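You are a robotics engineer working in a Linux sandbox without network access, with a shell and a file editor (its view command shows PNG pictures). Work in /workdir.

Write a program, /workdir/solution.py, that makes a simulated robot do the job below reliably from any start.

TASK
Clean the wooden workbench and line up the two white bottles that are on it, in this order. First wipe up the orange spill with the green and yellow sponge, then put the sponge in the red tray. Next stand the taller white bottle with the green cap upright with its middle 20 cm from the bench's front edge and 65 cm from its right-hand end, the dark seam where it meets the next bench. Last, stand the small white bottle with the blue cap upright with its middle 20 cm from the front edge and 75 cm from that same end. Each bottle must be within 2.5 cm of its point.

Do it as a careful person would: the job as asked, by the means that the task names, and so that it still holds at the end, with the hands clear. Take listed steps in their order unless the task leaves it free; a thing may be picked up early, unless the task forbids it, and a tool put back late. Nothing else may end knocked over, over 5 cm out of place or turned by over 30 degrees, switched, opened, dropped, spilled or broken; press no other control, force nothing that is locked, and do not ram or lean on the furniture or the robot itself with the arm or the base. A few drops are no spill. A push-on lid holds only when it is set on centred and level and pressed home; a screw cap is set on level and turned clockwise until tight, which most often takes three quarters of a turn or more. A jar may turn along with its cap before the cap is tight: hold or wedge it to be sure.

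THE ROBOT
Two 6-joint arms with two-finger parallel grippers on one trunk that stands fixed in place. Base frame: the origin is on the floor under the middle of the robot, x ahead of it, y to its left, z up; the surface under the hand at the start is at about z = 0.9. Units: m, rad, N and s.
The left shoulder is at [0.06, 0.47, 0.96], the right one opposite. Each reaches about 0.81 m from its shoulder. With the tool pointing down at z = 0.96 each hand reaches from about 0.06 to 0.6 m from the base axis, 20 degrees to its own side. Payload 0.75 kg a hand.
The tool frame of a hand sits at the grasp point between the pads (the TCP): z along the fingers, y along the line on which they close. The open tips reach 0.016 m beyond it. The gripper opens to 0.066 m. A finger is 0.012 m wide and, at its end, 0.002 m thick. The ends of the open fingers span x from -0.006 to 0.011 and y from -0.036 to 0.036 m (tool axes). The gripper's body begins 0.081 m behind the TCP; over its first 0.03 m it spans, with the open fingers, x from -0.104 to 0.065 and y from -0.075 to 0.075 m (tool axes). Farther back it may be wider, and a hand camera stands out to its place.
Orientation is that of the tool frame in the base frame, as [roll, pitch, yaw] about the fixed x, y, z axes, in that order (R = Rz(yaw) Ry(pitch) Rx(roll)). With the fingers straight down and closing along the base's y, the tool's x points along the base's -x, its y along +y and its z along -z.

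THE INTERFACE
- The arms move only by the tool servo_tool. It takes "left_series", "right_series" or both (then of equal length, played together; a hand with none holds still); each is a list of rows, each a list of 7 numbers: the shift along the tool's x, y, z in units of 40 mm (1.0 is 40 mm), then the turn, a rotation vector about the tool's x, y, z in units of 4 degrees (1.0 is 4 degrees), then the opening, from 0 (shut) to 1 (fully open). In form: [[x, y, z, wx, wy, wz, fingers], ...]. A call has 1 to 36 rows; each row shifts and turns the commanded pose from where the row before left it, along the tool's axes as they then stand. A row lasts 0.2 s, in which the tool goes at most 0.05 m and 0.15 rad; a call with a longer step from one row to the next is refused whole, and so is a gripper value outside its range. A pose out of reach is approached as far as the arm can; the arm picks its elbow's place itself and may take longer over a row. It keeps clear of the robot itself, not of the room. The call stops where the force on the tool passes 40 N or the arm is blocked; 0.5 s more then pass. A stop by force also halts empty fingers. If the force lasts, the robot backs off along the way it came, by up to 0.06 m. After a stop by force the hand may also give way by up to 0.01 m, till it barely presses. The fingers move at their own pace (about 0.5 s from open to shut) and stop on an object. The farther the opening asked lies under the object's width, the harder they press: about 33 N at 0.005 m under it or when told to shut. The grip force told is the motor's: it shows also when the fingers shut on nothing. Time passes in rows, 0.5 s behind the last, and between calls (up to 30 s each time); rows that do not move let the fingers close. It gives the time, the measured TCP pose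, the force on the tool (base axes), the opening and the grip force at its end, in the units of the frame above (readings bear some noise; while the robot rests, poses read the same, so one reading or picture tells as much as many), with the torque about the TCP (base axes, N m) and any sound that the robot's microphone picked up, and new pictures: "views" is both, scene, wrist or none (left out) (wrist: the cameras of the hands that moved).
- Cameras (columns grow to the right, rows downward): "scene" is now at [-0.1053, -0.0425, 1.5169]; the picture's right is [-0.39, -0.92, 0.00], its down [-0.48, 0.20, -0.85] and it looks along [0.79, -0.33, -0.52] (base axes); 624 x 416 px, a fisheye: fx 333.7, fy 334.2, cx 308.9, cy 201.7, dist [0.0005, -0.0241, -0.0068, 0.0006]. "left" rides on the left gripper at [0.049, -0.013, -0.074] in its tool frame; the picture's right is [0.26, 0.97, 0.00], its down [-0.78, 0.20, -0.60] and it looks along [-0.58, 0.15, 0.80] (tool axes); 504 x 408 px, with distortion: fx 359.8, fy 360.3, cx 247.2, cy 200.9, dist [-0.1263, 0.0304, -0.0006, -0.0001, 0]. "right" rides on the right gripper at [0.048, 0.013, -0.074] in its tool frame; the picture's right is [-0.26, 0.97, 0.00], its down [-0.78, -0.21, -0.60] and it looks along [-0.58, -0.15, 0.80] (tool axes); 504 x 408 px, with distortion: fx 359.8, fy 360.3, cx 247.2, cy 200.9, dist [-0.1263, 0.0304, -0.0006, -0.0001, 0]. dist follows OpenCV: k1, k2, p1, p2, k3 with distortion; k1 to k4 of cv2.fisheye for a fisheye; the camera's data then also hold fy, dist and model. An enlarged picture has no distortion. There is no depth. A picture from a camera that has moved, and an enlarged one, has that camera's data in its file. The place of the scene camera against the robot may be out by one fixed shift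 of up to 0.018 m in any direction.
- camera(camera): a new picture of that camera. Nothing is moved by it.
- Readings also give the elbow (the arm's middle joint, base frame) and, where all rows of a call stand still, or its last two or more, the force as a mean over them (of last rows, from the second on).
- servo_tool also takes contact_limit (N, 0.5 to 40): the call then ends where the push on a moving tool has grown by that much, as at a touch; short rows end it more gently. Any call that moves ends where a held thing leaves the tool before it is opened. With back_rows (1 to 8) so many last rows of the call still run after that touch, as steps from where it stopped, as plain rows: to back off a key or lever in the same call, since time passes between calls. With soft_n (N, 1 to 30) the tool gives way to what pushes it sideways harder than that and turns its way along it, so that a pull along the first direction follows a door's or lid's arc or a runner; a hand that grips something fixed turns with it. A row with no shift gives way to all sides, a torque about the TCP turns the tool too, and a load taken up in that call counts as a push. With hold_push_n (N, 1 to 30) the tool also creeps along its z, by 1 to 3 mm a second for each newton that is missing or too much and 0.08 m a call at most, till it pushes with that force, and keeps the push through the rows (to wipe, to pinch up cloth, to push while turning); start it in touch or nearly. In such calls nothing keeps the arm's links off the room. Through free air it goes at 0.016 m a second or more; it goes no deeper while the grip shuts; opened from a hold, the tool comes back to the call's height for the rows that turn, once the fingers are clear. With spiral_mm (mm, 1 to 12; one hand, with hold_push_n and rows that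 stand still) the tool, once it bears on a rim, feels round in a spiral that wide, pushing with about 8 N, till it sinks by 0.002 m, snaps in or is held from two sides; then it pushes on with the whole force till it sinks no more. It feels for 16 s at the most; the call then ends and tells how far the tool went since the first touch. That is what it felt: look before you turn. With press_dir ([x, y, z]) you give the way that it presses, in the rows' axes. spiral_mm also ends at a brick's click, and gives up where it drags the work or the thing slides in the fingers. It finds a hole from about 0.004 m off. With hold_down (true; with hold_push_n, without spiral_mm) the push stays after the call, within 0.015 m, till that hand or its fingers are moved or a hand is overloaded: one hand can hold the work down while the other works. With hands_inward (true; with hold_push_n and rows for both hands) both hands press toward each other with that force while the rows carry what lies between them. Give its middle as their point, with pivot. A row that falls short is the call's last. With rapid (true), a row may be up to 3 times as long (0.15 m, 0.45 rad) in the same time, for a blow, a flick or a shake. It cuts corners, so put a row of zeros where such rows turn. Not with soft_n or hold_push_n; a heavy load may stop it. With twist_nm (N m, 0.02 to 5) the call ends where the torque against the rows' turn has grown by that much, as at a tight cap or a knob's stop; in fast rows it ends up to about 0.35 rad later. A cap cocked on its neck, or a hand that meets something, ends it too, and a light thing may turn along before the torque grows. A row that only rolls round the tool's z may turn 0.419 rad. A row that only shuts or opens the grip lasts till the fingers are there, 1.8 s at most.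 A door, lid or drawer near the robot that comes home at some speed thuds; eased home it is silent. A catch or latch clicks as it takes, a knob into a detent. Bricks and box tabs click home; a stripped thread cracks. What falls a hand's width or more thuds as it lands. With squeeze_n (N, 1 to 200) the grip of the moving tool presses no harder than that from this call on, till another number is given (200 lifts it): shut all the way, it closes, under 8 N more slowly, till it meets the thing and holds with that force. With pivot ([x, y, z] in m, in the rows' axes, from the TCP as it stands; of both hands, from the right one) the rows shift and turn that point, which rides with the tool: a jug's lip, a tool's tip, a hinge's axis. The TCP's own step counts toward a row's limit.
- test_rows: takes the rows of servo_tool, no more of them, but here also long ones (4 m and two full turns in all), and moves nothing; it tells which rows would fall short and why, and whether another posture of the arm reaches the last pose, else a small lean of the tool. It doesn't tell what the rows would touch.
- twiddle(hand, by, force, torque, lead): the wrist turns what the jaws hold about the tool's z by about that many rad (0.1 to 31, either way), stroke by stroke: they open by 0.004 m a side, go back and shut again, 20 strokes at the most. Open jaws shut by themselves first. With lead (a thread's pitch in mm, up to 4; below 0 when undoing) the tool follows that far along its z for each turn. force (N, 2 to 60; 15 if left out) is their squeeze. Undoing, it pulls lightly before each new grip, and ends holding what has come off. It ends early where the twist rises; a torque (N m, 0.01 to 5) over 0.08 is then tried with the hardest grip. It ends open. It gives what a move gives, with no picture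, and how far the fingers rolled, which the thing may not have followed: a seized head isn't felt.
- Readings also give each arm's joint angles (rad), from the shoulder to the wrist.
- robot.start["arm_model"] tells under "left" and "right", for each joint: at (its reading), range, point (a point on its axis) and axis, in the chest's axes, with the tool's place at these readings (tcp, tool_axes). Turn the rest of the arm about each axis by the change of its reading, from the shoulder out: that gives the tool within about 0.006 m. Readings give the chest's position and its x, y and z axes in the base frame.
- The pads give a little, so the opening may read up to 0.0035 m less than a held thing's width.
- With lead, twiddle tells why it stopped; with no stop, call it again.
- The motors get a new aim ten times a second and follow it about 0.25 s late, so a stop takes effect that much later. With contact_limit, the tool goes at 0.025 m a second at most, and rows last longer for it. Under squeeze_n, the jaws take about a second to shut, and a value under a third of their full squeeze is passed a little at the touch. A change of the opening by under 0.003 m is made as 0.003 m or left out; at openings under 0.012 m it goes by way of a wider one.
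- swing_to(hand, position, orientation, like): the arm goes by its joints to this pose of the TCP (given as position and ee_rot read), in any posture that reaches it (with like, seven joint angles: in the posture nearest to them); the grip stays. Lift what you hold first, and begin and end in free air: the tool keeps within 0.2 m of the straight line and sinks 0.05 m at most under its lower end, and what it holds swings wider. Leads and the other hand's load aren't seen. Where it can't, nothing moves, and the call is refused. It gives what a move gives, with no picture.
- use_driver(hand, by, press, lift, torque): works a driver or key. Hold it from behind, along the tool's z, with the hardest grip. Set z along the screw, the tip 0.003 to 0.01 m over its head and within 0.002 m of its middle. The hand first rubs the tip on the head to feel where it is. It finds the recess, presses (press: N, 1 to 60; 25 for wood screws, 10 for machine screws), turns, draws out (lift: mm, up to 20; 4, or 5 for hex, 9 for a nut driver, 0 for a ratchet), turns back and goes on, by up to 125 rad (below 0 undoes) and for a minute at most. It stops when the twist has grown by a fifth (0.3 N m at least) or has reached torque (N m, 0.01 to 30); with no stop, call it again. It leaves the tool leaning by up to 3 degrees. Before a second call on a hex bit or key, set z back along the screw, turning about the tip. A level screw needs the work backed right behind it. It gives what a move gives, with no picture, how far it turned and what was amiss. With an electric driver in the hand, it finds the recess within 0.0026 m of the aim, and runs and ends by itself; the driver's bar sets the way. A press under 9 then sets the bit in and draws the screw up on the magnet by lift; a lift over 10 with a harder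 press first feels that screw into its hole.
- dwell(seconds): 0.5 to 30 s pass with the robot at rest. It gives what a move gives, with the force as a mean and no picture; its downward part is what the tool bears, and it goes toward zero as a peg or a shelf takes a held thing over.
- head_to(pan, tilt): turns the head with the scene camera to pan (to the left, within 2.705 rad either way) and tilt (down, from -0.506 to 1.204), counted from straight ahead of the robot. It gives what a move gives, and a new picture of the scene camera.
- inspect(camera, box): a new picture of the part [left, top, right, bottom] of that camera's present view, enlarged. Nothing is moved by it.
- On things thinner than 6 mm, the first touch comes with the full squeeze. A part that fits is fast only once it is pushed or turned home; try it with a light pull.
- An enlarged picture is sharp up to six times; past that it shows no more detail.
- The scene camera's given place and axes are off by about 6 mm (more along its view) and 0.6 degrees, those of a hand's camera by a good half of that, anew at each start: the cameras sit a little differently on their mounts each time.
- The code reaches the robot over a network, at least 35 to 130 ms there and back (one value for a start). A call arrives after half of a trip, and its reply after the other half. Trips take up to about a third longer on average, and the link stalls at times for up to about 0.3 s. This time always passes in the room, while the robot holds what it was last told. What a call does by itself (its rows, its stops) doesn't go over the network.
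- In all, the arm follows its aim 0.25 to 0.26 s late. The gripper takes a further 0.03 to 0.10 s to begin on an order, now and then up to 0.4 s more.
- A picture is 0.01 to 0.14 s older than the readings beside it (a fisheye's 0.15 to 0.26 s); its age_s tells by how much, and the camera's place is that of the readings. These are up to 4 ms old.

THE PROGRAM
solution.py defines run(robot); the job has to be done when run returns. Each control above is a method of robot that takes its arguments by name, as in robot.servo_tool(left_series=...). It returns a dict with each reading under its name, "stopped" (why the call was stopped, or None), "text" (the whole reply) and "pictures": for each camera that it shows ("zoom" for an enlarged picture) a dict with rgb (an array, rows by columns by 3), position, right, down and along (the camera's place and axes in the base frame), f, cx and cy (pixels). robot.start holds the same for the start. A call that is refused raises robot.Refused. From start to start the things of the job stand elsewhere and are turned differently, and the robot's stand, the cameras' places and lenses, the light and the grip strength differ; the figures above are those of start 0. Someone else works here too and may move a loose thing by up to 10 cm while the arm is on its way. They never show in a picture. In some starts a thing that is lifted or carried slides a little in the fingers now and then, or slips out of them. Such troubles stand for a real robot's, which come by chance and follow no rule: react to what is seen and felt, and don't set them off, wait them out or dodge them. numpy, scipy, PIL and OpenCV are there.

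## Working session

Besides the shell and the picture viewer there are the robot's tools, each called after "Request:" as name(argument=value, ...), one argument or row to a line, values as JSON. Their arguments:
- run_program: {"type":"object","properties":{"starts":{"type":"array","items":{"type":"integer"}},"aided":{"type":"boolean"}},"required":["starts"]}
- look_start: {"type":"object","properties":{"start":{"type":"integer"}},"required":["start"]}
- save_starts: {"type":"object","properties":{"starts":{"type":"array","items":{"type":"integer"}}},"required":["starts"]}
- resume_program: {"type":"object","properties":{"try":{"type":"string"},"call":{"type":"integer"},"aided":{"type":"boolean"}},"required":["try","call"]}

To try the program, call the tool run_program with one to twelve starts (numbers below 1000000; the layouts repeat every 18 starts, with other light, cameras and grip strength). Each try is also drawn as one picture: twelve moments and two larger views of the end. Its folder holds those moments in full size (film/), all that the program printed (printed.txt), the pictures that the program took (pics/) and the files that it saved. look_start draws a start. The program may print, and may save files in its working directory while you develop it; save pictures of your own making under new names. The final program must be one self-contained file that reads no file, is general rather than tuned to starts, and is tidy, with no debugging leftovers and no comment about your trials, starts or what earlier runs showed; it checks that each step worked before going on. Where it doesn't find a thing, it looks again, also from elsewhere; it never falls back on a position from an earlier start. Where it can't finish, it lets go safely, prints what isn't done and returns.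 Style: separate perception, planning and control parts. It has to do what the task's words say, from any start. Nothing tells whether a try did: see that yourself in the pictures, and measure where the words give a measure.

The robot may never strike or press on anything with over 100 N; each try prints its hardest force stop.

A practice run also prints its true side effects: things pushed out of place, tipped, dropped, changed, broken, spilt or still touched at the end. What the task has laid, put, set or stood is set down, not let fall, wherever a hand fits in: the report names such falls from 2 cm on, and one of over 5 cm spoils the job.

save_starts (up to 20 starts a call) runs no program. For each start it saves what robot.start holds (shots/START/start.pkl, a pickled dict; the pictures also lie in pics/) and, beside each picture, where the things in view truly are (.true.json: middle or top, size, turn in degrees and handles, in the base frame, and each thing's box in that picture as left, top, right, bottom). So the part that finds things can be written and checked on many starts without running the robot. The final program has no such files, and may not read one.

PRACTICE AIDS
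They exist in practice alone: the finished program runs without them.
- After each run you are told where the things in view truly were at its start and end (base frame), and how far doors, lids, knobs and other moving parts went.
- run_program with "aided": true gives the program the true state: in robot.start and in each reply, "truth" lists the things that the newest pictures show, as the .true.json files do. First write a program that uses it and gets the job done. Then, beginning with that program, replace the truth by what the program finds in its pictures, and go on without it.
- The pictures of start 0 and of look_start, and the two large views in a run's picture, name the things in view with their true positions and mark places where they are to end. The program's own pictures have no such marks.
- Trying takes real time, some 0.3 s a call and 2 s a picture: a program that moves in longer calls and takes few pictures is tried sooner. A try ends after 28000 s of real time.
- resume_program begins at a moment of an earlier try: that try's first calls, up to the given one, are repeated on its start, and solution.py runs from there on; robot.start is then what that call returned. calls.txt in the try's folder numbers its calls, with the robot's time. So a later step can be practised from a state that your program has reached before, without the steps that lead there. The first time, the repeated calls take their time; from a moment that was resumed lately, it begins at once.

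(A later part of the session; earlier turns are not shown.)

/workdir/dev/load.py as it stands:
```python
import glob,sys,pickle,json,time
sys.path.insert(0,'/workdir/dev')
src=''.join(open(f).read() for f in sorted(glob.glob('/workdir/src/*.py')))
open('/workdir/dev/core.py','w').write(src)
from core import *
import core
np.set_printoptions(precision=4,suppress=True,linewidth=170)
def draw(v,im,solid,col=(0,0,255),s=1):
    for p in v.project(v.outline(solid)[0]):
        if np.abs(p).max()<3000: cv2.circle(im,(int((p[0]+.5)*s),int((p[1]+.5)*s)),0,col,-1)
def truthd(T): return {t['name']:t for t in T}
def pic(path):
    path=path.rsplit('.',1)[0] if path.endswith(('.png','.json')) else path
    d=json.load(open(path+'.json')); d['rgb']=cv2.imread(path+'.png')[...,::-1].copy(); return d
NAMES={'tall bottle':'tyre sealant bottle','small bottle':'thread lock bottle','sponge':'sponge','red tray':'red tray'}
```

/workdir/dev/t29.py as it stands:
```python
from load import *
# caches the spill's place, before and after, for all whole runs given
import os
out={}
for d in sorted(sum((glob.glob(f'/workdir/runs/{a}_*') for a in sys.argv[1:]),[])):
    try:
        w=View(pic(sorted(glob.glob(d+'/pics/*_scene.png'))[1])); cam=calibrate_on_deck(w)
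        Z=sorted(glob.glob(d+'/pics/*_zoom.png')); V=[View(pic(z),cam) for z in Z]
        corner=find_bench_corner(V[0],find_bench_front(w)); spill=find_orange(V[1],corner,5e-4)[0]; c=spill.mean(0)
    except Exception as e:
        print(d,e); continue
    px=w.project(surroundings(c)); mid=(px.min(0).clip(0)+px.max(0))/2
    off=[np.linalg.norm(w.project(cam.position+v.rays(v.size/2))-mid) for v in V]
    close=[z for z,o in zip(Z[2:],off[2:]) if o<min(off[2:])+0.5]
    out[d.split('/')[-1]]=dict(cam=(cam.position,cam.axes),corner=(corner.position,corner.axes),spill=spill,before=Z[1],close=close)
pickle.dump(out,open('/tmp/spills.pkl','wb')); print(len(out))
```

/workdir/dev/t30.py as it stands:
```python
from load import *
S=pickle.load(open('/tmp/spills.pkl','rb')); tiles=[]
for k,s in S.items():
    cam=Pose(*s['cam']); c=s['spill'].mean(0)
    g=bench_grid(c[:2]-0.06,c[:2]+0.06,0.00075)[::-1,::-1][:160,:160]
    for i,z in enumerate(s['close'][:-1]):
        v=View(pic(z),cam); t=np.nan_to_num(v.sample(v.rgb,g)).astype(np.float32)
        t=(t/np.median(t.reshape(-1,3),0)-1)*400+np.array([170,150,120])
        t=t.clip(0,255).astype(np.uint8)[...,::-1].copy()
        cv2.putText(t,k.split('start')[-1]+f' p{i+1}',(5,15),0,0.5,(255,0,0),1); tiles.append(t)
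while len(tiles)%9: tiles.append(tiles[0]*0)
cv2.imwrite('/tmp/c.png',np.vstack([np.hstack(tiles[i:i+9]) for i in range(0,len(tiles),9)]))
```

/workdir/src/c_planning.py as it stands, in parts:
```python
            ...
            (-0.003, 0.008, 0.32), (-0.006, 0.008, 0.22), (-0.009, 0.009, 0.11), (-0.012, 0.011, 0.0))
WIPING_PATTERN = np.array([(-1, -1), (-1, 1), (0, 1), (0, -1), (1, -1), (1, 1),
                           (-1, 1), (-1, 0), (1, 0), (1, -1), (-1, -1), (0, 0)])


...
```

Request:
run_program(
  starts=[69,1011,1027,1031,1032,1037,1016,1026,1023],
  aided=true,
)

```text
start 69: the program ran to its end; ended at 168 s after 140 calls; force stops 1, the hardest at 40 N; side effects: none; picture: runs/043_start69/film.png
truly, at the start (base frame, m): sponge middle [0.313, -0.24, 0.916]; red tray middle [0.457, -0.224, 0.922], turned 85.0 degrees; tyre sealant bottle middle [0.474, 0.118, 0.965], turned -84.0 degrees; tyre bench top top [0.368, 0.02, 0.9], turned -90.0 degrees; thread lock bottle middle [0.39, 0.141, 0.945], turned -27.0 degrees; tube patch middle [0.3, -0.32, 0.901], turned 90.0 degrees; tube patch middle [0.32, -0.36, 0.901], turned 90.0 degrees; tube patch middle [0.3, -0.4, 0.901], turned 90.0 degrees; air hose middle [0.637, 0.044, 0.912]
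truly, at the end (base frame, m): sponge middle [0.454, -0.237, 0.92]; red tray middle [0.457, -0.224, 0.922], turned 85.0 degrees; tyre sealant bottle middle [0.421, -0.079, 0.965], turned -48.0 degrees; tyre bench top top [0.368, 0.02, 0.9], turned -90.0 degrees; thread lock bottle middle [0.421, 0.02, 0.945], turned -33.0 degrees; half-filled inner tube middle [0.4, -0.58, 0.915], turned 130.0 degrees; tube patch middle [0.3, -0.4, 0.901], turned 90.0 degrees; scooter wheel middle [0.37, 0.62, 0.925], turned -70.0 degrees; tube patch middle [0.32, -0.36, 0.901], turned 90.0 degrees; tube patch middle [0.3, -0.32, 0.901], turned 90.0 degrees; rubber mallet middle [0.545, 0.32, 0.929], turned 90.0 degrees; patch press start button middle [0.593, -0.6, 0.93], slid to -0.0 (shut 0.0, open 0.003); patch press power switch middle [0.581, -0.655, 0.924], turned to -0.0 degrees (shut 0.0, open 50.0); half-filled inner tube middle [0.36, -0.85, 0.915], turned 130.0 degrees
truly, parts that move: patch press start button slides from 0 (shut) to 3 (open) mm: -0 at the start, -0 to -0 on the way, -0 at the end; patch press power switch turns from 0 (shut) to 50 (open) degrees: -0 at the start, -0 to -0 on the way, -0 at the end; tyre inflator vent button slides from 0 (shut) to 3 (open) mm: -0 at the start, -0 to -0 on the way, -0 at the end; tyre inflator fill button slides from 0 (shut) to 3 (open) mm: -0 at the start, -0 to -0 on the way, -0 at the end; tyre inflator pressure dial turns from 0 (shut) to 120 (open) degrees: -0 at the start, -0 to -0 on the way, -0 at the end; bead breaker lever turns from 0 (shut) to 70 (open) degrees: -0 at the start, -0 to -0 on the way, -0 at the end; compressor power switch turns from 0 (shut) to 50 (open) degrees: -0 at the start, -0 to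 -0 on the way, -0 at the end; compressor drain valve turns from 0 (shut) to 90 (open) degrees: -0 at the start, -0 to -0 on the way, -0 at the end
The job is done.

start 1011: the program ran to its end; ended at 164 s after 139 calls; force stops 1, the hardest at 40 N; side effects: none; picture: runs/043_start1011/film.png
truly, at the start (base frame, m): sponge middle [0.272, -0.16, 0.916]; red tray middle [0.446, -0.335, 0.922], turned -94.0 degrees; tyre sealant bottle middle [0.433, 0.192, 0.965], turned 91.0 degrees; tyre bench top top [0.368, 0.02, 0.9], turned -90.0 degrees; thread lock bottle middle [0.365, 0.185, 0.945], turned 148.0 degrees; tube patch middle [0.3, -0.32, 0.901], turned 90.0 degrees; tube patch middle [0.32, -0.36, 0.901], turned 90.0 degrees; tube patch middle [0.3, -0.4, 0.901], turned 90.0 degrees; air hose middle [0.637, 0.043, 0.912]; air chuck middle [0.71, -0.085, 0.957], turned -90.0 degrees; rubber mallet middle [0.545, 0.32, 0.929], turned 90.0 degrees
truly, at the end (base frame, m): sponge middle [0.446, -0.353, 0.92]; red tray middle [0.446, -0.335, 0.922], turned -94.0 degrees; tyre sealant bottle middle [0.411, -0.079, 0.965], turned 156.0 degrees; tyre bench top top [0.368, 0.02, 0.9], turned -90.0 degrees; thread lock bottle middle [0.417, 0.009, 0.945], turned 158.0 degrees; half-filled inner tube middle [0.4, -0.58, 0.915], turned 130.0 degrees; tube patch middle [0.3, -0.4, 0.901], turned 90.0 degrees; scooter wheel middle [0.37, 0.62, 0.925], turned -70.0 degrees; tube patch middle [0.32, -0.36, 0.901], turned 90.0 degrees; tube patch middle [0.3, -0.32, 0.901], turned 90.0 degrees; rubber mallet middle [0.545, 0.32, 0.929], turned 90.0 degrees; patch press start button middle [0.593, -0.6, 0.93], slid to -0.0 (shut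 0.0, open 0.003); patch press power switch middle [0.58, -0.655, 0.924], turned to -0.0 degrees (shut 0.0, open 50.0); half-filled inner tube middle [0.36, -0.85, 0.915], turned 130.0 degrees
truly, parts that move: patch press start button slides from 0 (shut) to 3 (open) mm: -0 at the start, -0 to -0 on the way, -0 at the end; patch press power switch turns from 0 (shut) to 50 (open) degrees: -0 at the start, -0 to -0 on the way, -0 at the end; tyre inflator vent button slides from 0 (shut) to 3 (open) mm: -0 at the start, -0 to -0 on the way, -0 at the end; tyre inflator fill button slides from 0 (shut) to 3 (open) mm: -0 at the start, -0 to -0 on the way, -0 at the end; tyre inflator pressure dial turns from 0 (shut) to 120 (open) degrees: -0 at the start, -0 to -0 on the way, -0 at the end; bead breaker lever turns from 0 (shut) to 70 (open) degrees: -0 at the start, -0 to -0 on the way, -0 at the end; compressor power switch turns from 0 (shut) to 50 (open) degrees: -0 at the start, -0 to -0 on the way, -0 at the end; compressor drain valve turns from 0 (shut) to 90 (open) degrees: -0 at the start, -0 to -0 on the way, -0 at the end
The job is done.

start 1027: the program ran to its end; ended at 165 s after 137 calls; force stops 1, the hardest at 40 N; side effects: none; picture: runs/043_start1027/film.png
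truly, at the start (base frame, m): sponge middle [0.261, 0.021, 0.916]; red tray middle [0.45, -0.18, 0.922], turned 90.0 degrees; tyre sealant bottle middle [0.428, 0.266, 0.965], turned -68.0 degrees; tyre bench top top [0.368, 0.12, 0.9], turned -90.0 degrees; thread lock bottle middle [0.323, 0.281, 0.945], turned -138.0 degrees; tube patch middle [0.3, -0.22, 0.901], turned 90.0 degrees; tube patch middle [0.32, -0.26, 0.901], turned 90.0 degrees; tube patch middle [0.3, -0.3, 0.901], turned 90.0 degrees; air hose middle [0.637, 0.143, 0.912]; rubber mallet middle [0.545, 0.42, 0.929], turned 90.0 degrees
truly, at the end (base frame, m): sponge middle [0.458, -0.197, 0.92]; red tray middle [0.448, -0.182, 0.922], turned 92.0 degrees; tyre sealant bottle middle [0.419, 0.018, 0.965], turned -72.0 degrees; tyre bench top top [0.368, 0.12, 0.9], turned -90.0 degrees; thread lock bottle middle [0.423, 0.119, 0.945], turned -161.0 degrees; half-filled inner tube middle [0.4, -0.48, 0.915], turned 130.0 degrees; tube patch middle [0.3, -0.3, 0.901], turned 90.0 degrees; half-filled inner tube middle [0.36, -0.75, 0.915], turned 130.0 degrees; tube patch middle [0.32, -0.26, 0.901], turned 90.0 degrees; rubber mallet middle [0.545, 0.42, 0.929], turned 90.0 degrees; scooter wheel middle [0.37, 0.72, 0.925], turned -70.0 degrees; patch press power switch middle [0.58, -0.555, 0.924], turned to -0.0 degrees (shut 0.0, open 50.0); patch press start button middle [0.593, -0.5, 0.93], slid to -0.0 (shut 0.0, open 0.003); tube patch middle [0.3, -0.22, 0.901], turned 90.0 degrees
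truly, parts that move: patch press power switch turns from 0 (shut) to 50 (open) degrees: -0 at the start, -0 to -0 on the way, -0 at the end; patch press start button slides from 0 (shut) to 3 (open) mm: -0 at the start, -0 to -0 on the way, -0 at the end; tyre inflator vent button slides from 0 (shut) to 3 (open) mm: -0 at the start, -0 to -0 on the way, -0 at the end; tyre inflator fill button slides from 0 (shut) to 3 (open) mm: -0 at the start, -0 to -0 on the way, -0 at the end; tyre inflator pressure dial turns from 0 (shut) to 120 (open) degrees: -0 at the start, -0 to -0 on the way, -0 at the end; bead breaker lever turns from 0 (shut) to 70 (open) degrees: -0 at the start, -0 to -0 on the way, -0 at the end; compressor power switch turns from 0 (shut) to 50 (open) degrees: -0 at the start, -0 to -0 on the way, -0 at the end
The job is done.

start 1031: the program ran to its end; ended at 168 s after 140 calls; force stops 1, the hardest at 40 N; side effects: none; picture: runs/043_start1031/film.png
truly, at the start (base frame, m): sponge middle [0.408, -0.208, 0.916]; red tray middle [0.475, -0.354, 0.922], turned -7.0 degrees; tyre sealant bottle middle [0.515, 0.1, 0.965], turned 126.0 degrees; tyre bench top top [0.418, 0.02, 0.9], turned -90.0 degrees; thread lock bottle middle [0.299, 0.128, 0.945], turned 60.0 degrees; tube patch middle [0.35, -0.32, 0.901], turned 90.0 degrees; tube patch middle [0.37, -0.36, 0.901], turned 90.0 degrees; tube patch middle [0.35, -0.4, 0.901], turned 90.0 degrees; air hose middle [0.687, 0.044, 0.912]
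truly, at the end (base frame, m): sponge middle [0.491, -0.356, 0.92]; red tray middle [0.476, -0.356, 0.922], turned -6.0 degrees; tyre sealant bottle middle [0.464, -0.091, 0.965], turned 136.0 degrees; tyre bench top top [0.418, 0.02, 0.9], turned -90.0 degrees; thread lock bottle middle [0.468, 0.013, 0.945], turned 78.0 degrees; tube patch middle [0.35, -0.4, 0.901], turned 90.0 degrees; half-filled inner tube middle [0.45, -0.58, 0.915], turned 130.0 degrees; tube patch middle [0.37, -0.36, 0.901], turned 90.0 degrees; scooter wheel middle [0.42, 0.62, 0.925], turned -70.0 degrees; tube patch middle [0.35, -0.32, 0.901], turned 90.0 degrees; rubber mallet middle [0.595, 0.32, 0.929], turned 90.0 degrees; half-filled inner tube middle [0.41, -0.85, 0.915], turned 130.0 degrees; patch press start button middle [0.643, -0.6, 0.93], slid to -0.0 (shut 0.0, open 0.003); patch press power switch middle [0.631, -0.655, 0.924], turned to -0.0 degrees (shut 0.0, open 50.0)
truly, parts that move: patch press start button slides from 0 (shut) to 3 (open) mm: -0 at the start, -0 to -0 on the way, -0 at the end; patch press power switch turns from 0 (shut) to 50 (open) degrees: -0 at the start, -0 to -0 on the way, -0 at the end; tyre inflator vent button slides from 0 (shut) to 3 (open) mm: -0 at the start, -0 to -0 on the way, -0 at the end; tyre inflator fill button slides from 0 (shut) to 3 (open) mm: -0 at the start, -0 to -0 on the way, -0 at the end; tyre inflator pressure dial turns from 0 (shut) to 120 (open) degrees: -0 at the start, -0 to -0 on the way, -0 at the end; bead breaker lever turns from 0 (shut) to 70 (open) degrees: -0 at the start, -0 to -0 on the way, -0 at the end; compressor power switch turns from 0 (shut) to 50 (open) degrees: -0 at the start, -0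 to -0 on the way, -0 at the end
The job is done.

start 1032: the program ran to its end; ended at 165 s after 137 calls; force stops 1, the hardest at 40 N; side effects: none; picture: runs/043_start1032/film.png
truly, at the start (base frame, m): sponge middle [0.351, -0.063, 0.916]; red tray middle [0.481, -0.232, 0.922], turned -9.0 degrees; tyre sealant bottle middle [0.502, 0.095, 0.965], turned -90.0 degrees; tyre bench top top [0.418, 0.02, 0.9], turned -90.0 degrees; thread lock bottle middle [0.317, 0.088, 0.945], turned 66.0 degrees; tube patch middle [0.35, -0.32, 0.901], turned 90.0 degrees; tube patch middle [0.37, -0.36, 0.901], turned 90.0 degrees; tube patch middle [0.35, -0.4, 0.901], turned 90.0 degrees
truly, at the end (base frame, m): sponge middle [0.467, -0.235, 0.92]; red tray middle [0.481, -0.232, 0.922], turned -9.0 degrees; tyre sealant bottle middle [0.468, -0.085, 0.965], turned -74.0 degrees; tyre bench top top [0.418, 0.02, 0.9], turned -90.0 degrees; thread lock bottle middle [0.47, 0.014, 0.945], turned 80.0 degrees; tube patch middle [0.35, -0.4, 0.901], turned 90.0 degrees; half-filled inner tube middle [0.45, -0.58, 0.915], turned 130.0 degrees; tube patch middle [0.37, -0.36, 0.901], turned 90.0 degrees; scooter wheel middle [0.42, 0.62, 0.925], turned -70.0 degrees; tube patch middle [0.35, -0.32, 0.901], turned 90.0 degrees; rubber mallet middle [0.595, 0.32, 0.929], turned 90.0 degrees; half-filled inner tube middle [0.41, -0.85, 0.915], turned 130.0 degrees; patch press start button middle [0.643, -0.6, 0.93], slid to -0.0 (shut 0.0, open 0.003)
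truly, parts that move: patch press power switch turns from 0 (shut) to 50 (open) degrees: -0 at the start, -0 to -0 on the way, -0 at the end; patch press start button slides from 0 (shut) to 3 (open) mm: -0 at the start, -0 to -0 on the way, -0 at the end; tyre inflator vent button slides from 0 (shut) to 3 (open) mm: -0 at the start, -0 to -0 on the way, -0 at the end; tyre inflator fill button slides from 0 (shut) to 3 (open) mm: -0 at the start, -0 to -0 on the way, -0 at the end; tyre inflator pressure dial turns from 0 (shut) to 120 (open) degrees: -0 at the start, -0 to -0 on the way, -0 at the end; bead breaker lever turns from 0 (shut) to 70 (open) degrees: -0 at the start, -0 to -0 on the way, -0 at the end; compressor power switch turns from 0 (shut) to 50 (open) degrees: -0 at the start, -0 to -0 on the way, -0 at the end
The job is done.

start 1037: the program ran to its end; ended at 158 s after 137 calls; force stops 0; side effects: none; picture: runs/043_start1037/film.png
truly, at the start (base frame, m): sponge middle [0.282, -0.176, 0.916]; red tray middle [0.456, -0.243, 0.922], turned -107.0 degrees; tyre sealant bottle middle [0.422, 0.122, 0.965], turned -136.0 degrees; tyre bench top top [0.368, 0.02, 0.9], turned -90.0 degrees; thread lock bottle middle [0.321, 0.107, 0.945], turned 114.0 degrees; tube patch middle [0.3, -0.32, 0.901], turned 90.0 degrees; tube patch middle [0.32, -0.36, 0.901], turned 90.0 degrees; tube patch middle [0.3, -0.4, 0.901], turned 90.0 degrees; air hose middle [0.637, 0.043, 0.912]; air chuck middle [0.71, -0.085, 0.957], turned -90.0 degrees; rubber mallet middle [0.545, 0.32, 0.929], turned 90.0 degrees
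truly, at the end (base frame, m): sponge middle [0.454, -0.261, 0.92]; red tray middle [0.456, -0.243, 0.922], turned -107.0 degrees; tyre sealant bottle middle [0.42, -0.082, 0.965], turned -130.0 degrees; tyre bench top top [0.368, 0.02, 0.9], turned -90.0 degrees; thread lock bottle middle [0.417, 0.015, 0.945], turned 118.0 degrees; half-filled inner tube middle [0.4, -0.58, 0.915], turned 130.0 degrees; tube patch middle [0.3, -0.4, 0.901], turned 90.0 degrees; scooter wheel middle [0.37, 0.62, 0.925], turned -70.0 degrees; tube patch middle [0.32, -0.36, 0.901], turned 90.0 degrees; tube patch middle [0.3, -0.32, 0.901], turned 90.0 degrees; rubber mallet middle [0.545, 0.32, 0.929], turned 90.0 degrees; patch press start button middle [0.593, -0.6, 0.93], slid to -0.0 (shut 0.0, open 0.003); patch press power switch middle [0.58, -0.655, 0.924], turned to -0.0 degrees (shut 0.0, open 50.0); half-filled inner tube middle [0.36, -0.85, 0.915], turned 130.0 degrees
truly, parts that move: patch press start button slides from 0 (shut) to 3 (open) mm: -0 at the start, -0 to -0 on the way, -0 at the end; patch press power switch turns from 0 (shut) to 50 (open) degrees: -0 at the start, -0 to -0 on the way, -0 at the end; tyre inflator vent button slides from 0 (shut) to 3 (open) mm: -0 at the start, -0 to -0 on the way, -0 at the end; tyre inflator fill button slides from 0 (shut) to 3 (open) mm: -0 at the start, -0 to -0 on the way, -0 at the end; tyre inflator pressure dial turns from 0 (shut) to 120 (open) degrees: -0 at the start, -0 to -0 on the way, -0 at the end; bead breaker lever turns from 0 (shut) to 70 (open) degrees: -0 at the start, -0 to -0 on the way, -0 at the end; compressor power switch turns from 0 (shut) to 50 (open) degrees: -0 at the start, -0 to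 -0 on the way, -0 at the end
The job is done.

start 1016: the program ran to its end; ended at 155 s after 134 calls; force stops 0; side effects: none; picture: runs/043_start1016/film.png
truly, at the start (base frame, m): sponge middle [0.316, -0.14, 0.916]; red tray middle [0.481, -0.149, 0.922], turned -180.0 degrees; tyre sealant bottle middle [0.483, 0.178, 0.965], turned -26.0 degrees; tyre bench top top [0.418, 0.07, 0.9], turned -90.0 degrees; thread lock bottle middle [0.401, 0.179, 0.945], turned -2.0 degrees; tube patch middle [0.35, -0.27, 0.901], turned 90.0 degrees; tube patch middle [0.37, -0.31, 0.901], turned 90.0 degrees; tube patch middle [0.35, -0.35, 0.901], turned 90.0 degrees; air hose middle [0.687, 0.093, 0.912]; rubber mallet middle [0.595, 0.37, 0.929], turned 90.0 degrees
truly, at the end (base frame, m): sponge middle [0.469, -0.153, 0.92]; red tray middle [0.481, -0.149, 0.922], turned -180.0 degrees; tyre sealant bottle middle [0.472, -0.032, 0.965], turned 15.0 degrees; tyre bench top top [0.418, 0.07, 0.9], turned -90.0 degrees; thread lock bottle middle [0.47, 0.067, 0.945], turned 4.0 degrees; half-filled inner tube middle [0.45, -0.53, 0.915], turned 130.0 degrees; tube patch middle [0.35, -0.35, 0.901], turned 90.0 degrees; scooter wheel middle [0.42, 0.67, 0.925], turned -70.0 degrees; tube patch middle [0.37, -0.31, 0.901], turned 90.0 degrees; tube patch middle [0.35, -0.27, 0.901], turned 90.0 degrees; half-filled inner tube middle [0.41, -0.8, 0.915], turned 130.0 degrees; rubber mallet middle [0.595, 0.37, 0.929], turned 90.0 degrees; patch press power switch middle [0.63, -0.605, 0.924], turned to -0.0 degrees (shut 0.0, open 50.0); patch press start button middle [0.643, -0.55, 0.93], slid to -0.0 (shut 0.0, open 0.003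)
truly, parts that move: patch press power switch turns from 0 (shut) to 50 (open) degrees: -0 at the start, -0 to -0 on the way, -0 at the end; patch press start button slides from 0 (shut) to 3 (open) mm: -0 at the start, -0 to -0 on the way, -0 at the end; tyre inflator vent button slides from 0 (shut) to 3 (open) mm: -0 at the start, -0 to -0 on the way, -0 at the end; tyre inflator fill button slides from 0 (shut) to 3 (open) mm: -0 at the start, -0 to -0 on the way, -0 at the end; tyre inflator pressure dial turns from 0 (shut) to 120 (open) degrees: -0 at the start, -0 to -0 on the way, -0 at the end; bead breaker lever turns from 0 (shut) to 70 (open) degrees: -0 at the start, -0 to -0 on the way, -0 at the end; compressor power switch turns from 0 (shut) to 50 (open) degrees: -0 at the start, -0 to -0 on the way, -0 at the end
The job is done.

start 1026: the program ran to its end; ended at 165 s after 139 calls; force stops 1, the hardest at 40 N; side effects: none; picture: runs/043_start1026/film.png
truly, at the start (base frame, m): sponge middle [0.308, -0.208, 0.916]; red tray middle [0.498, -0.268, 0.922], turned 81.0 degrees; tyre sealant bottle middle [0.475, 0.054, 0.965], turned -173.0 degrees; tyre bench top top [0.418, -0.03, 0.9], turned -90.0 degrees; thread lock bottle middle [0.338, 0.041, 0.945], turned -64.0 degrees; tube patch middle [0.35, -0.37, 0.901], turned 90.0 degrees; tube patch middle [0.37, -0.41, 0.901], turned 90.0 degrees; tube patch middle [0.35, -0.45, 0.901], turned 90.0 degrees; air hose middle [0.687, -0.007, 0.912]
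truly, at the end (base frame, m): sponge middle [0.501, -0.268, 0.92]; red tray middle [0.498, -0.268, 0.922], turned 81.0 degrees; tyre sealant bottle middle [0.471, -0.132, 0.965], turned -159.0 degrees; tyre bench top top [0.418, -0.03, 0.9], turned -90.0 degrees; thread lock bottle middle [0.472, -0.03, 0.945], turned -76.0 degrees; tube patch middle [0.35, -0.45, 0.901], turned 90.0 degrees; scooter wheel middle [0.42, 0.57, 0.925], turned -70.0 degrees; tube patch middle [0.37, -0.41, 0.901], turned 90.0 degrees; tube patch middle [0.35, -0.37, 0.901], turned 90.0 degrees; half-filled inner tube middle [0.45, -0.63, 0.915], turned 130.0 degrees; rubber mallet middle [0.595, 0.27, 0.929], turned 90.0 degrees
truly, parts that move: tyre inflator vent button slides from 0 (shut) to 3 (open) mm: -0 at the start, -0 to -0 on the way, -0 at the end; tyre inflator fill button slides from 0 (shut) to 3 (open) mm: -0 at the start, -0 to -0 on the way, -0 at the end; tyre inflator pressure dial turns from 0 (shut) to 120 (open) degrees: -0 at the start, -0 to -0 on the way, -0 at the end; bead breaker lever turns from 0 (shut) to 70 (open) degrees: -0 at the start, -0 to -0 on the way, -0 at the end; patch press start button slides from 0 (shut) to 3 (open) mm: -0 at the start, -0 to -0 on the way, -0 at the end
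The job is done.

start 1023: the program ran to its end; ended at 157 s after 136 calls; force stops 1, the hardest at 40 N; side effects: none; picture: runs/043_start1023/film.png
truly, at the start (base frame, m): sponge middle [0.313, -0.24, 0.916]; red tray middle [0.457, -0.224, 0.922], turned 85.0 degrees; tyre sealant bottle middle [0.474, 0.118, 0.965], turned -84.0 degrees; tyre bench top top [0.368, 0.02, 0.9], turned -90.0 degrees; thread lock bottle middle [0.39, 0.141, 0.945], turned -27.0 degrees; tube patch middle [0.3, -0.32, 0.901], turned 90.0 degrees; tube patch middle [0.32, -0.36, 0.901], turned 90.0 degrees; tube patch middle [0.3, -0.4, 0.901], turned 90.0 degrees; air hose middle [0.637, 0.043, 0.912]; air chuck middle [0.71, -0.085, 0.957], turned -90.0 degrees; rubber mallet middle [0.545, 0.32, 0.929], turned 90.0 degrees; half-filled inner tube middle [0.4, -0.58, 0.915], turned 130.0 degrees
truly, at the end (base frame, m): sponge middle [0.453, -0.239, 0.92]; red tray middle [0.457, -0.224, 0.922], turned 85.0 degrees; tyre sealant bottle middle [0.421, -0.086, 0.965], turned -48.0 degrees; tyre bench top top [0.368, 0.02, 0.9], turned -90.0 degrees; thread lock bottle middle [0.421, 0.017, 0.945], turned -25.0 degrees; half-filled inner tube middle [0.4, -0.58, 0.915], turned 130.0 degrees; tube patch middle [0.3, -0.4, 0.901], turned 90.0 degrees; scooter wheel middle [0.37, 0.62, 0.925], turned -70.0 degrees; tube patch middle [0.32, -0.36, 0.901], turned 90.0 degrees; tube patch middle [0.3, -0.32, 0.901], turned 90.0 degrees; rubber mallet middle [0.545, 0.32, 0.929], turned 90.0 degrees; patch press start button middle [0.593, -0.6, 0.93], slid to -0.0 (shut 0.0, open 0.003); patch press power switch middle [0.58, -0.655, 0.924],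 turned to -0.0 degrees (shut 0.0, open 50.0); half-filled inner tube middle [0.36, -0.85, 0.915], turned 130.0 degrees
truly, parts that move: patch press start button slides from 0 (shut) to 3 (open) mm: -0 at the start, -0 to -0 on the way, -0 at the end; patch press power switch turns from 0 (shut) to 50 (open) degrees: -0 at the start, -0 to -0 on the way, -0 at the end; tyre inflator vent button slides from 0 (shut) to 3 (open) mm: -0 at the start, -0 to -0 on the way, -0 at the end; tyre inflator fill button slides from 0 (shut) to 3 (open) mm: -0 at the start, -0 to -0 on the way, -0 at the end; tyre inflator pressure dial turns from 0 (shut) to 120 (open) degrees: -0 at the start, -0 to -0 on the way, -0 at the end; bead breaker lever turns from 0 (shut) to 70 (open) degrees: -0 at the start, -0 to -0 on the way, -0 at the end; compressor power switch turns from 0 (shut) to 50 (open) degrees: -0 at the start, -0 to -0 on the way, -0 at the end; compressor drain valve turns from 0 (shut) to 90 (open) degrees: -0 at the start, -0 to -0 on the way, -0 at the end
The job is done.
```

```bash
cd /workdir/dev && python3 ev.py 043 | grep -v held | cut -c1-190; python3 t29.py 043; python3 t30.py; grep -E "rub<" ../runs/043_start1032/log.txt ../runs/043_start69/log.txt | cut -d: -f2- | cut -c1-230
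```

```text
== 043_start69
   44 ser rub<rub_over r16 | STOP stopped in row 6 (right hand): the force on the tool passed its limit at 40 N (the re
   ## The job is done.
== 043_start1011
   42 ser rub<rub_over r16 | STOP stopped in row 8 (right hand): the force on the tool passed its limit at 40 N (the re
   sight tall bottle tool-axes shift [-17.4,3.5,-11.7] turn [-0.8,-3.2,0.3] in-tool [28.6,2.5,110.1] corr [0.0,0.
   88 ser move<bring l5 | tall  [0.474,0.047,0.988] 5
   89 ser move<bring l4 | tall  [0.444,-0.023,0.991] 8
   90 ser move<bring l4 | tall  [0.411,-0.095,1.001] 10
   91 ser move<bring l1 | tall  [0.41,-0.093,0.996] 10
   ## The job is done.
== 043_start1016
   ## The job is done.
== 043_start1023
   42 ser rub<rub_over r16 | STOP stopped in row 7 (right hand): the force on the tool passed its limit at 40 N (the re
   sight sponge tool-axes shift [3.6,-5.6,-1.1] turn [1.3,-0.2,1.7] in-tool [29.8,-0.6,54.9] corr [-2.9,-7.2,1.1]
   ## The job is done.
== 043_start1026
   41 ser rub<rub_over r15 | STOP stopped in row 5 (right hand): the force on the tool passed its limit at 40 N (the re
   ## The job is done.
== 043_start1027
   30 ser straddle<reach_for r3 | spong [0.279,0.02,0.922] 0.947
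   31 ser move<straddle r4 | spong [0.279,0.022,0.92] 0.946
   44 ser rub<rub_over r16 | STOP stopped in row 7 (right hand): the force on the tool passed its limit at 40 N (the re
   62 ser set_fingers<let_go r2 | red t [0.45,-0.178,0.922] 0
   67 ser move<leave_sponge r4 | red t [0.448,-0.182,0.922] 0
   sight sponge tool-axes shift [-2.9,2.7,-4.6] turn [-3.5,-2.4,-2.4] in-tool [30.7,1.2,46.9] corr [8.9,-5.9,-7.6
   ## The job is done.
== 043_start1031
   28 ser move<straddle r3 | red t [0.476,-0.356,0.922] 0
   40 ser rub<rub_over r16 | STOP stopped in row 7 (right hand): the force on the tool passed its limit at 40 N (the re
   ## The job is done.
== 043_start1032
   41 ser rub<rub_over r16 | STOP stopped in row 7 (right hand): the force on the tool passed its limit at 40 N (the re
   sight sponge tool-axes shift [2.6,5.2,-1.5] turn [1.6,0.1,2.7] in-tool [32.3,-0.2,52.3] corr [-0.6,-3.9,-3.7] 
   ## The job is done.
== 043_start1037
   60 ser move<leave_sponge r4 | spong [0.459,-0.249,0.931] 0.958
   61 ser move<leave_sponge r5 | spong [0.458,-0.248,0.931] 0.958
   62 ser move<leave_sponge r5 | spong [0.455,-0.258,0.924] 0.943
   sight sponge tool-axes shift [-1.7,-6.1,-0.4] turn [0.4,0.3,-1.0] in-tool [25.9,-4.5,54.5] corr [-2.3,2.7,-4.3
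   sight small bottle tool-axes shift [4.3,-2.1,-10.1] turn [2.0,3.1,-0.8] in-tool [28.7,-0.4,71.6] corr [0.7,9.4
   ## The job is done.
9
39 ser rub<rub_over r16 t49 p[0.473, -0.028, 0.917] F[-17.4, -7.9, 9.2] g0.030/12.4 | spong [0.465, -0.031, 0.916] 0.934
40 ser rub<rub_over r16 t53 p[0.424, -0.014, 0.916] F[17.9, 18.1, 9.2] g0.030/12.0 | spong [0.419, -0.016, 0.916] 0.935
41 ser rub<rub_over r16 t55 p[0.437, -0.021, 0.917] F[14.2, 15.8, 7.0] g0.031/12.0 STOP stopped in row 7 (right hand): the force on the tool passed its limit at 40 N (the readings are from after the stop); the commanded pose is no
43 ser rub<rub_over r16 t60 p[0.489, -0.015, 0.917] F[-18.2, -3.7, 10.3] g0.030/10.5 | spong [0.481, -0.018, 0.916] 0.934
44 ser rub<rub_over r16 t64 p[0.501, -0.075, 0.916] F[-10.6, -20.0, 7.9] g0.030/11.2 | spong [0.494, -0.08, 0.916] 0.934
45 ser rub<rub_over r7 t66 p[0.462, -0.024, 0.917] F[-9.6, -22.9, 8.6] g0.031/13.2 | spong [0.455, -0.029, 0.916] 0.934
42 ser rub<rub_over r16 t55 p[0.423, -0.039, 0.926] F[5.0, 16.5, 7.6] g0.031/10.9 | spong [0.42, -0.045, 0.916] 0.933
43 ser rub<rub_over r16 t59 p[0.36, -0.018, 0.923] F[9.9, 20.7, 9.6] g0.031/11.5 | spong [0.36, -0.025, 0.916] 0.935
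44 ser rub<rub_over r16 t60 p[0.384, -0.031, 0.924] F[10.2, 13.0, 6.5] g0.031/10.5 STOP stopped in row 6 (right hand): the force on the tool passed its limit at 40 N (the readings are from after the stop); the commanded pose is no
46 ser rub<rub_over r16 t65 p[0.445, -0.037, 0.923] F[13.1, 19.5, 10.0] g0.032/11.4 | spong [0.442, -0.044, 0.915] 0.934
47 ser rub<rub_over r14 t68 p[0.416, -0.044, 0.922] F[-5.8, -20.9, 9.2] g0.032/11.9 | spong [0.415, -0.055, 0.916] 0.934
```

View /tmp/c.png

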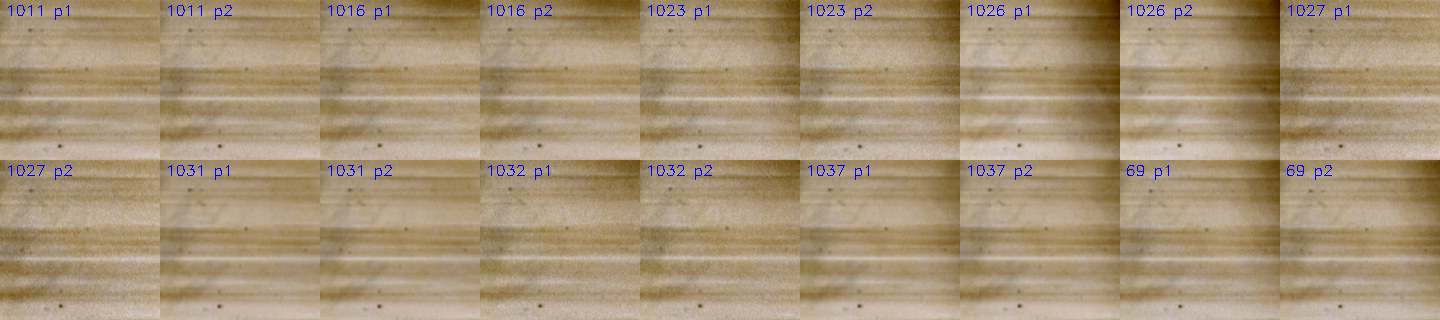

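```bash
cd /workdir && python3 - <<'EOF'
def sub(path, old, new):
    s=open(path).read(); assert s.count(old)==1,(path,old); open(path,'w').write(s.replace(old,new))
sub('src/c_planning.py','''WIPING_PATTERN = np.array([(-1, -1), (-1, 1), (0, 1), (0, -1), (1, -1), (1, 1),
                           (-1, 1), (-1, 0), (1, 0), (1, -1), (-1, -1), (0, 0)])
''','''WIPING_PATTERN = np.array([(-1, -1), (-1, 1), (0, 1), (0, -1), (1, -1), (1, 1),
                           (0, 1), (0, -1), (-1, -1), (-1, 1), (0, 0)])
''')
EOF
dev/build.sh dev/logwrap.py && echo built
```

```text
built
```

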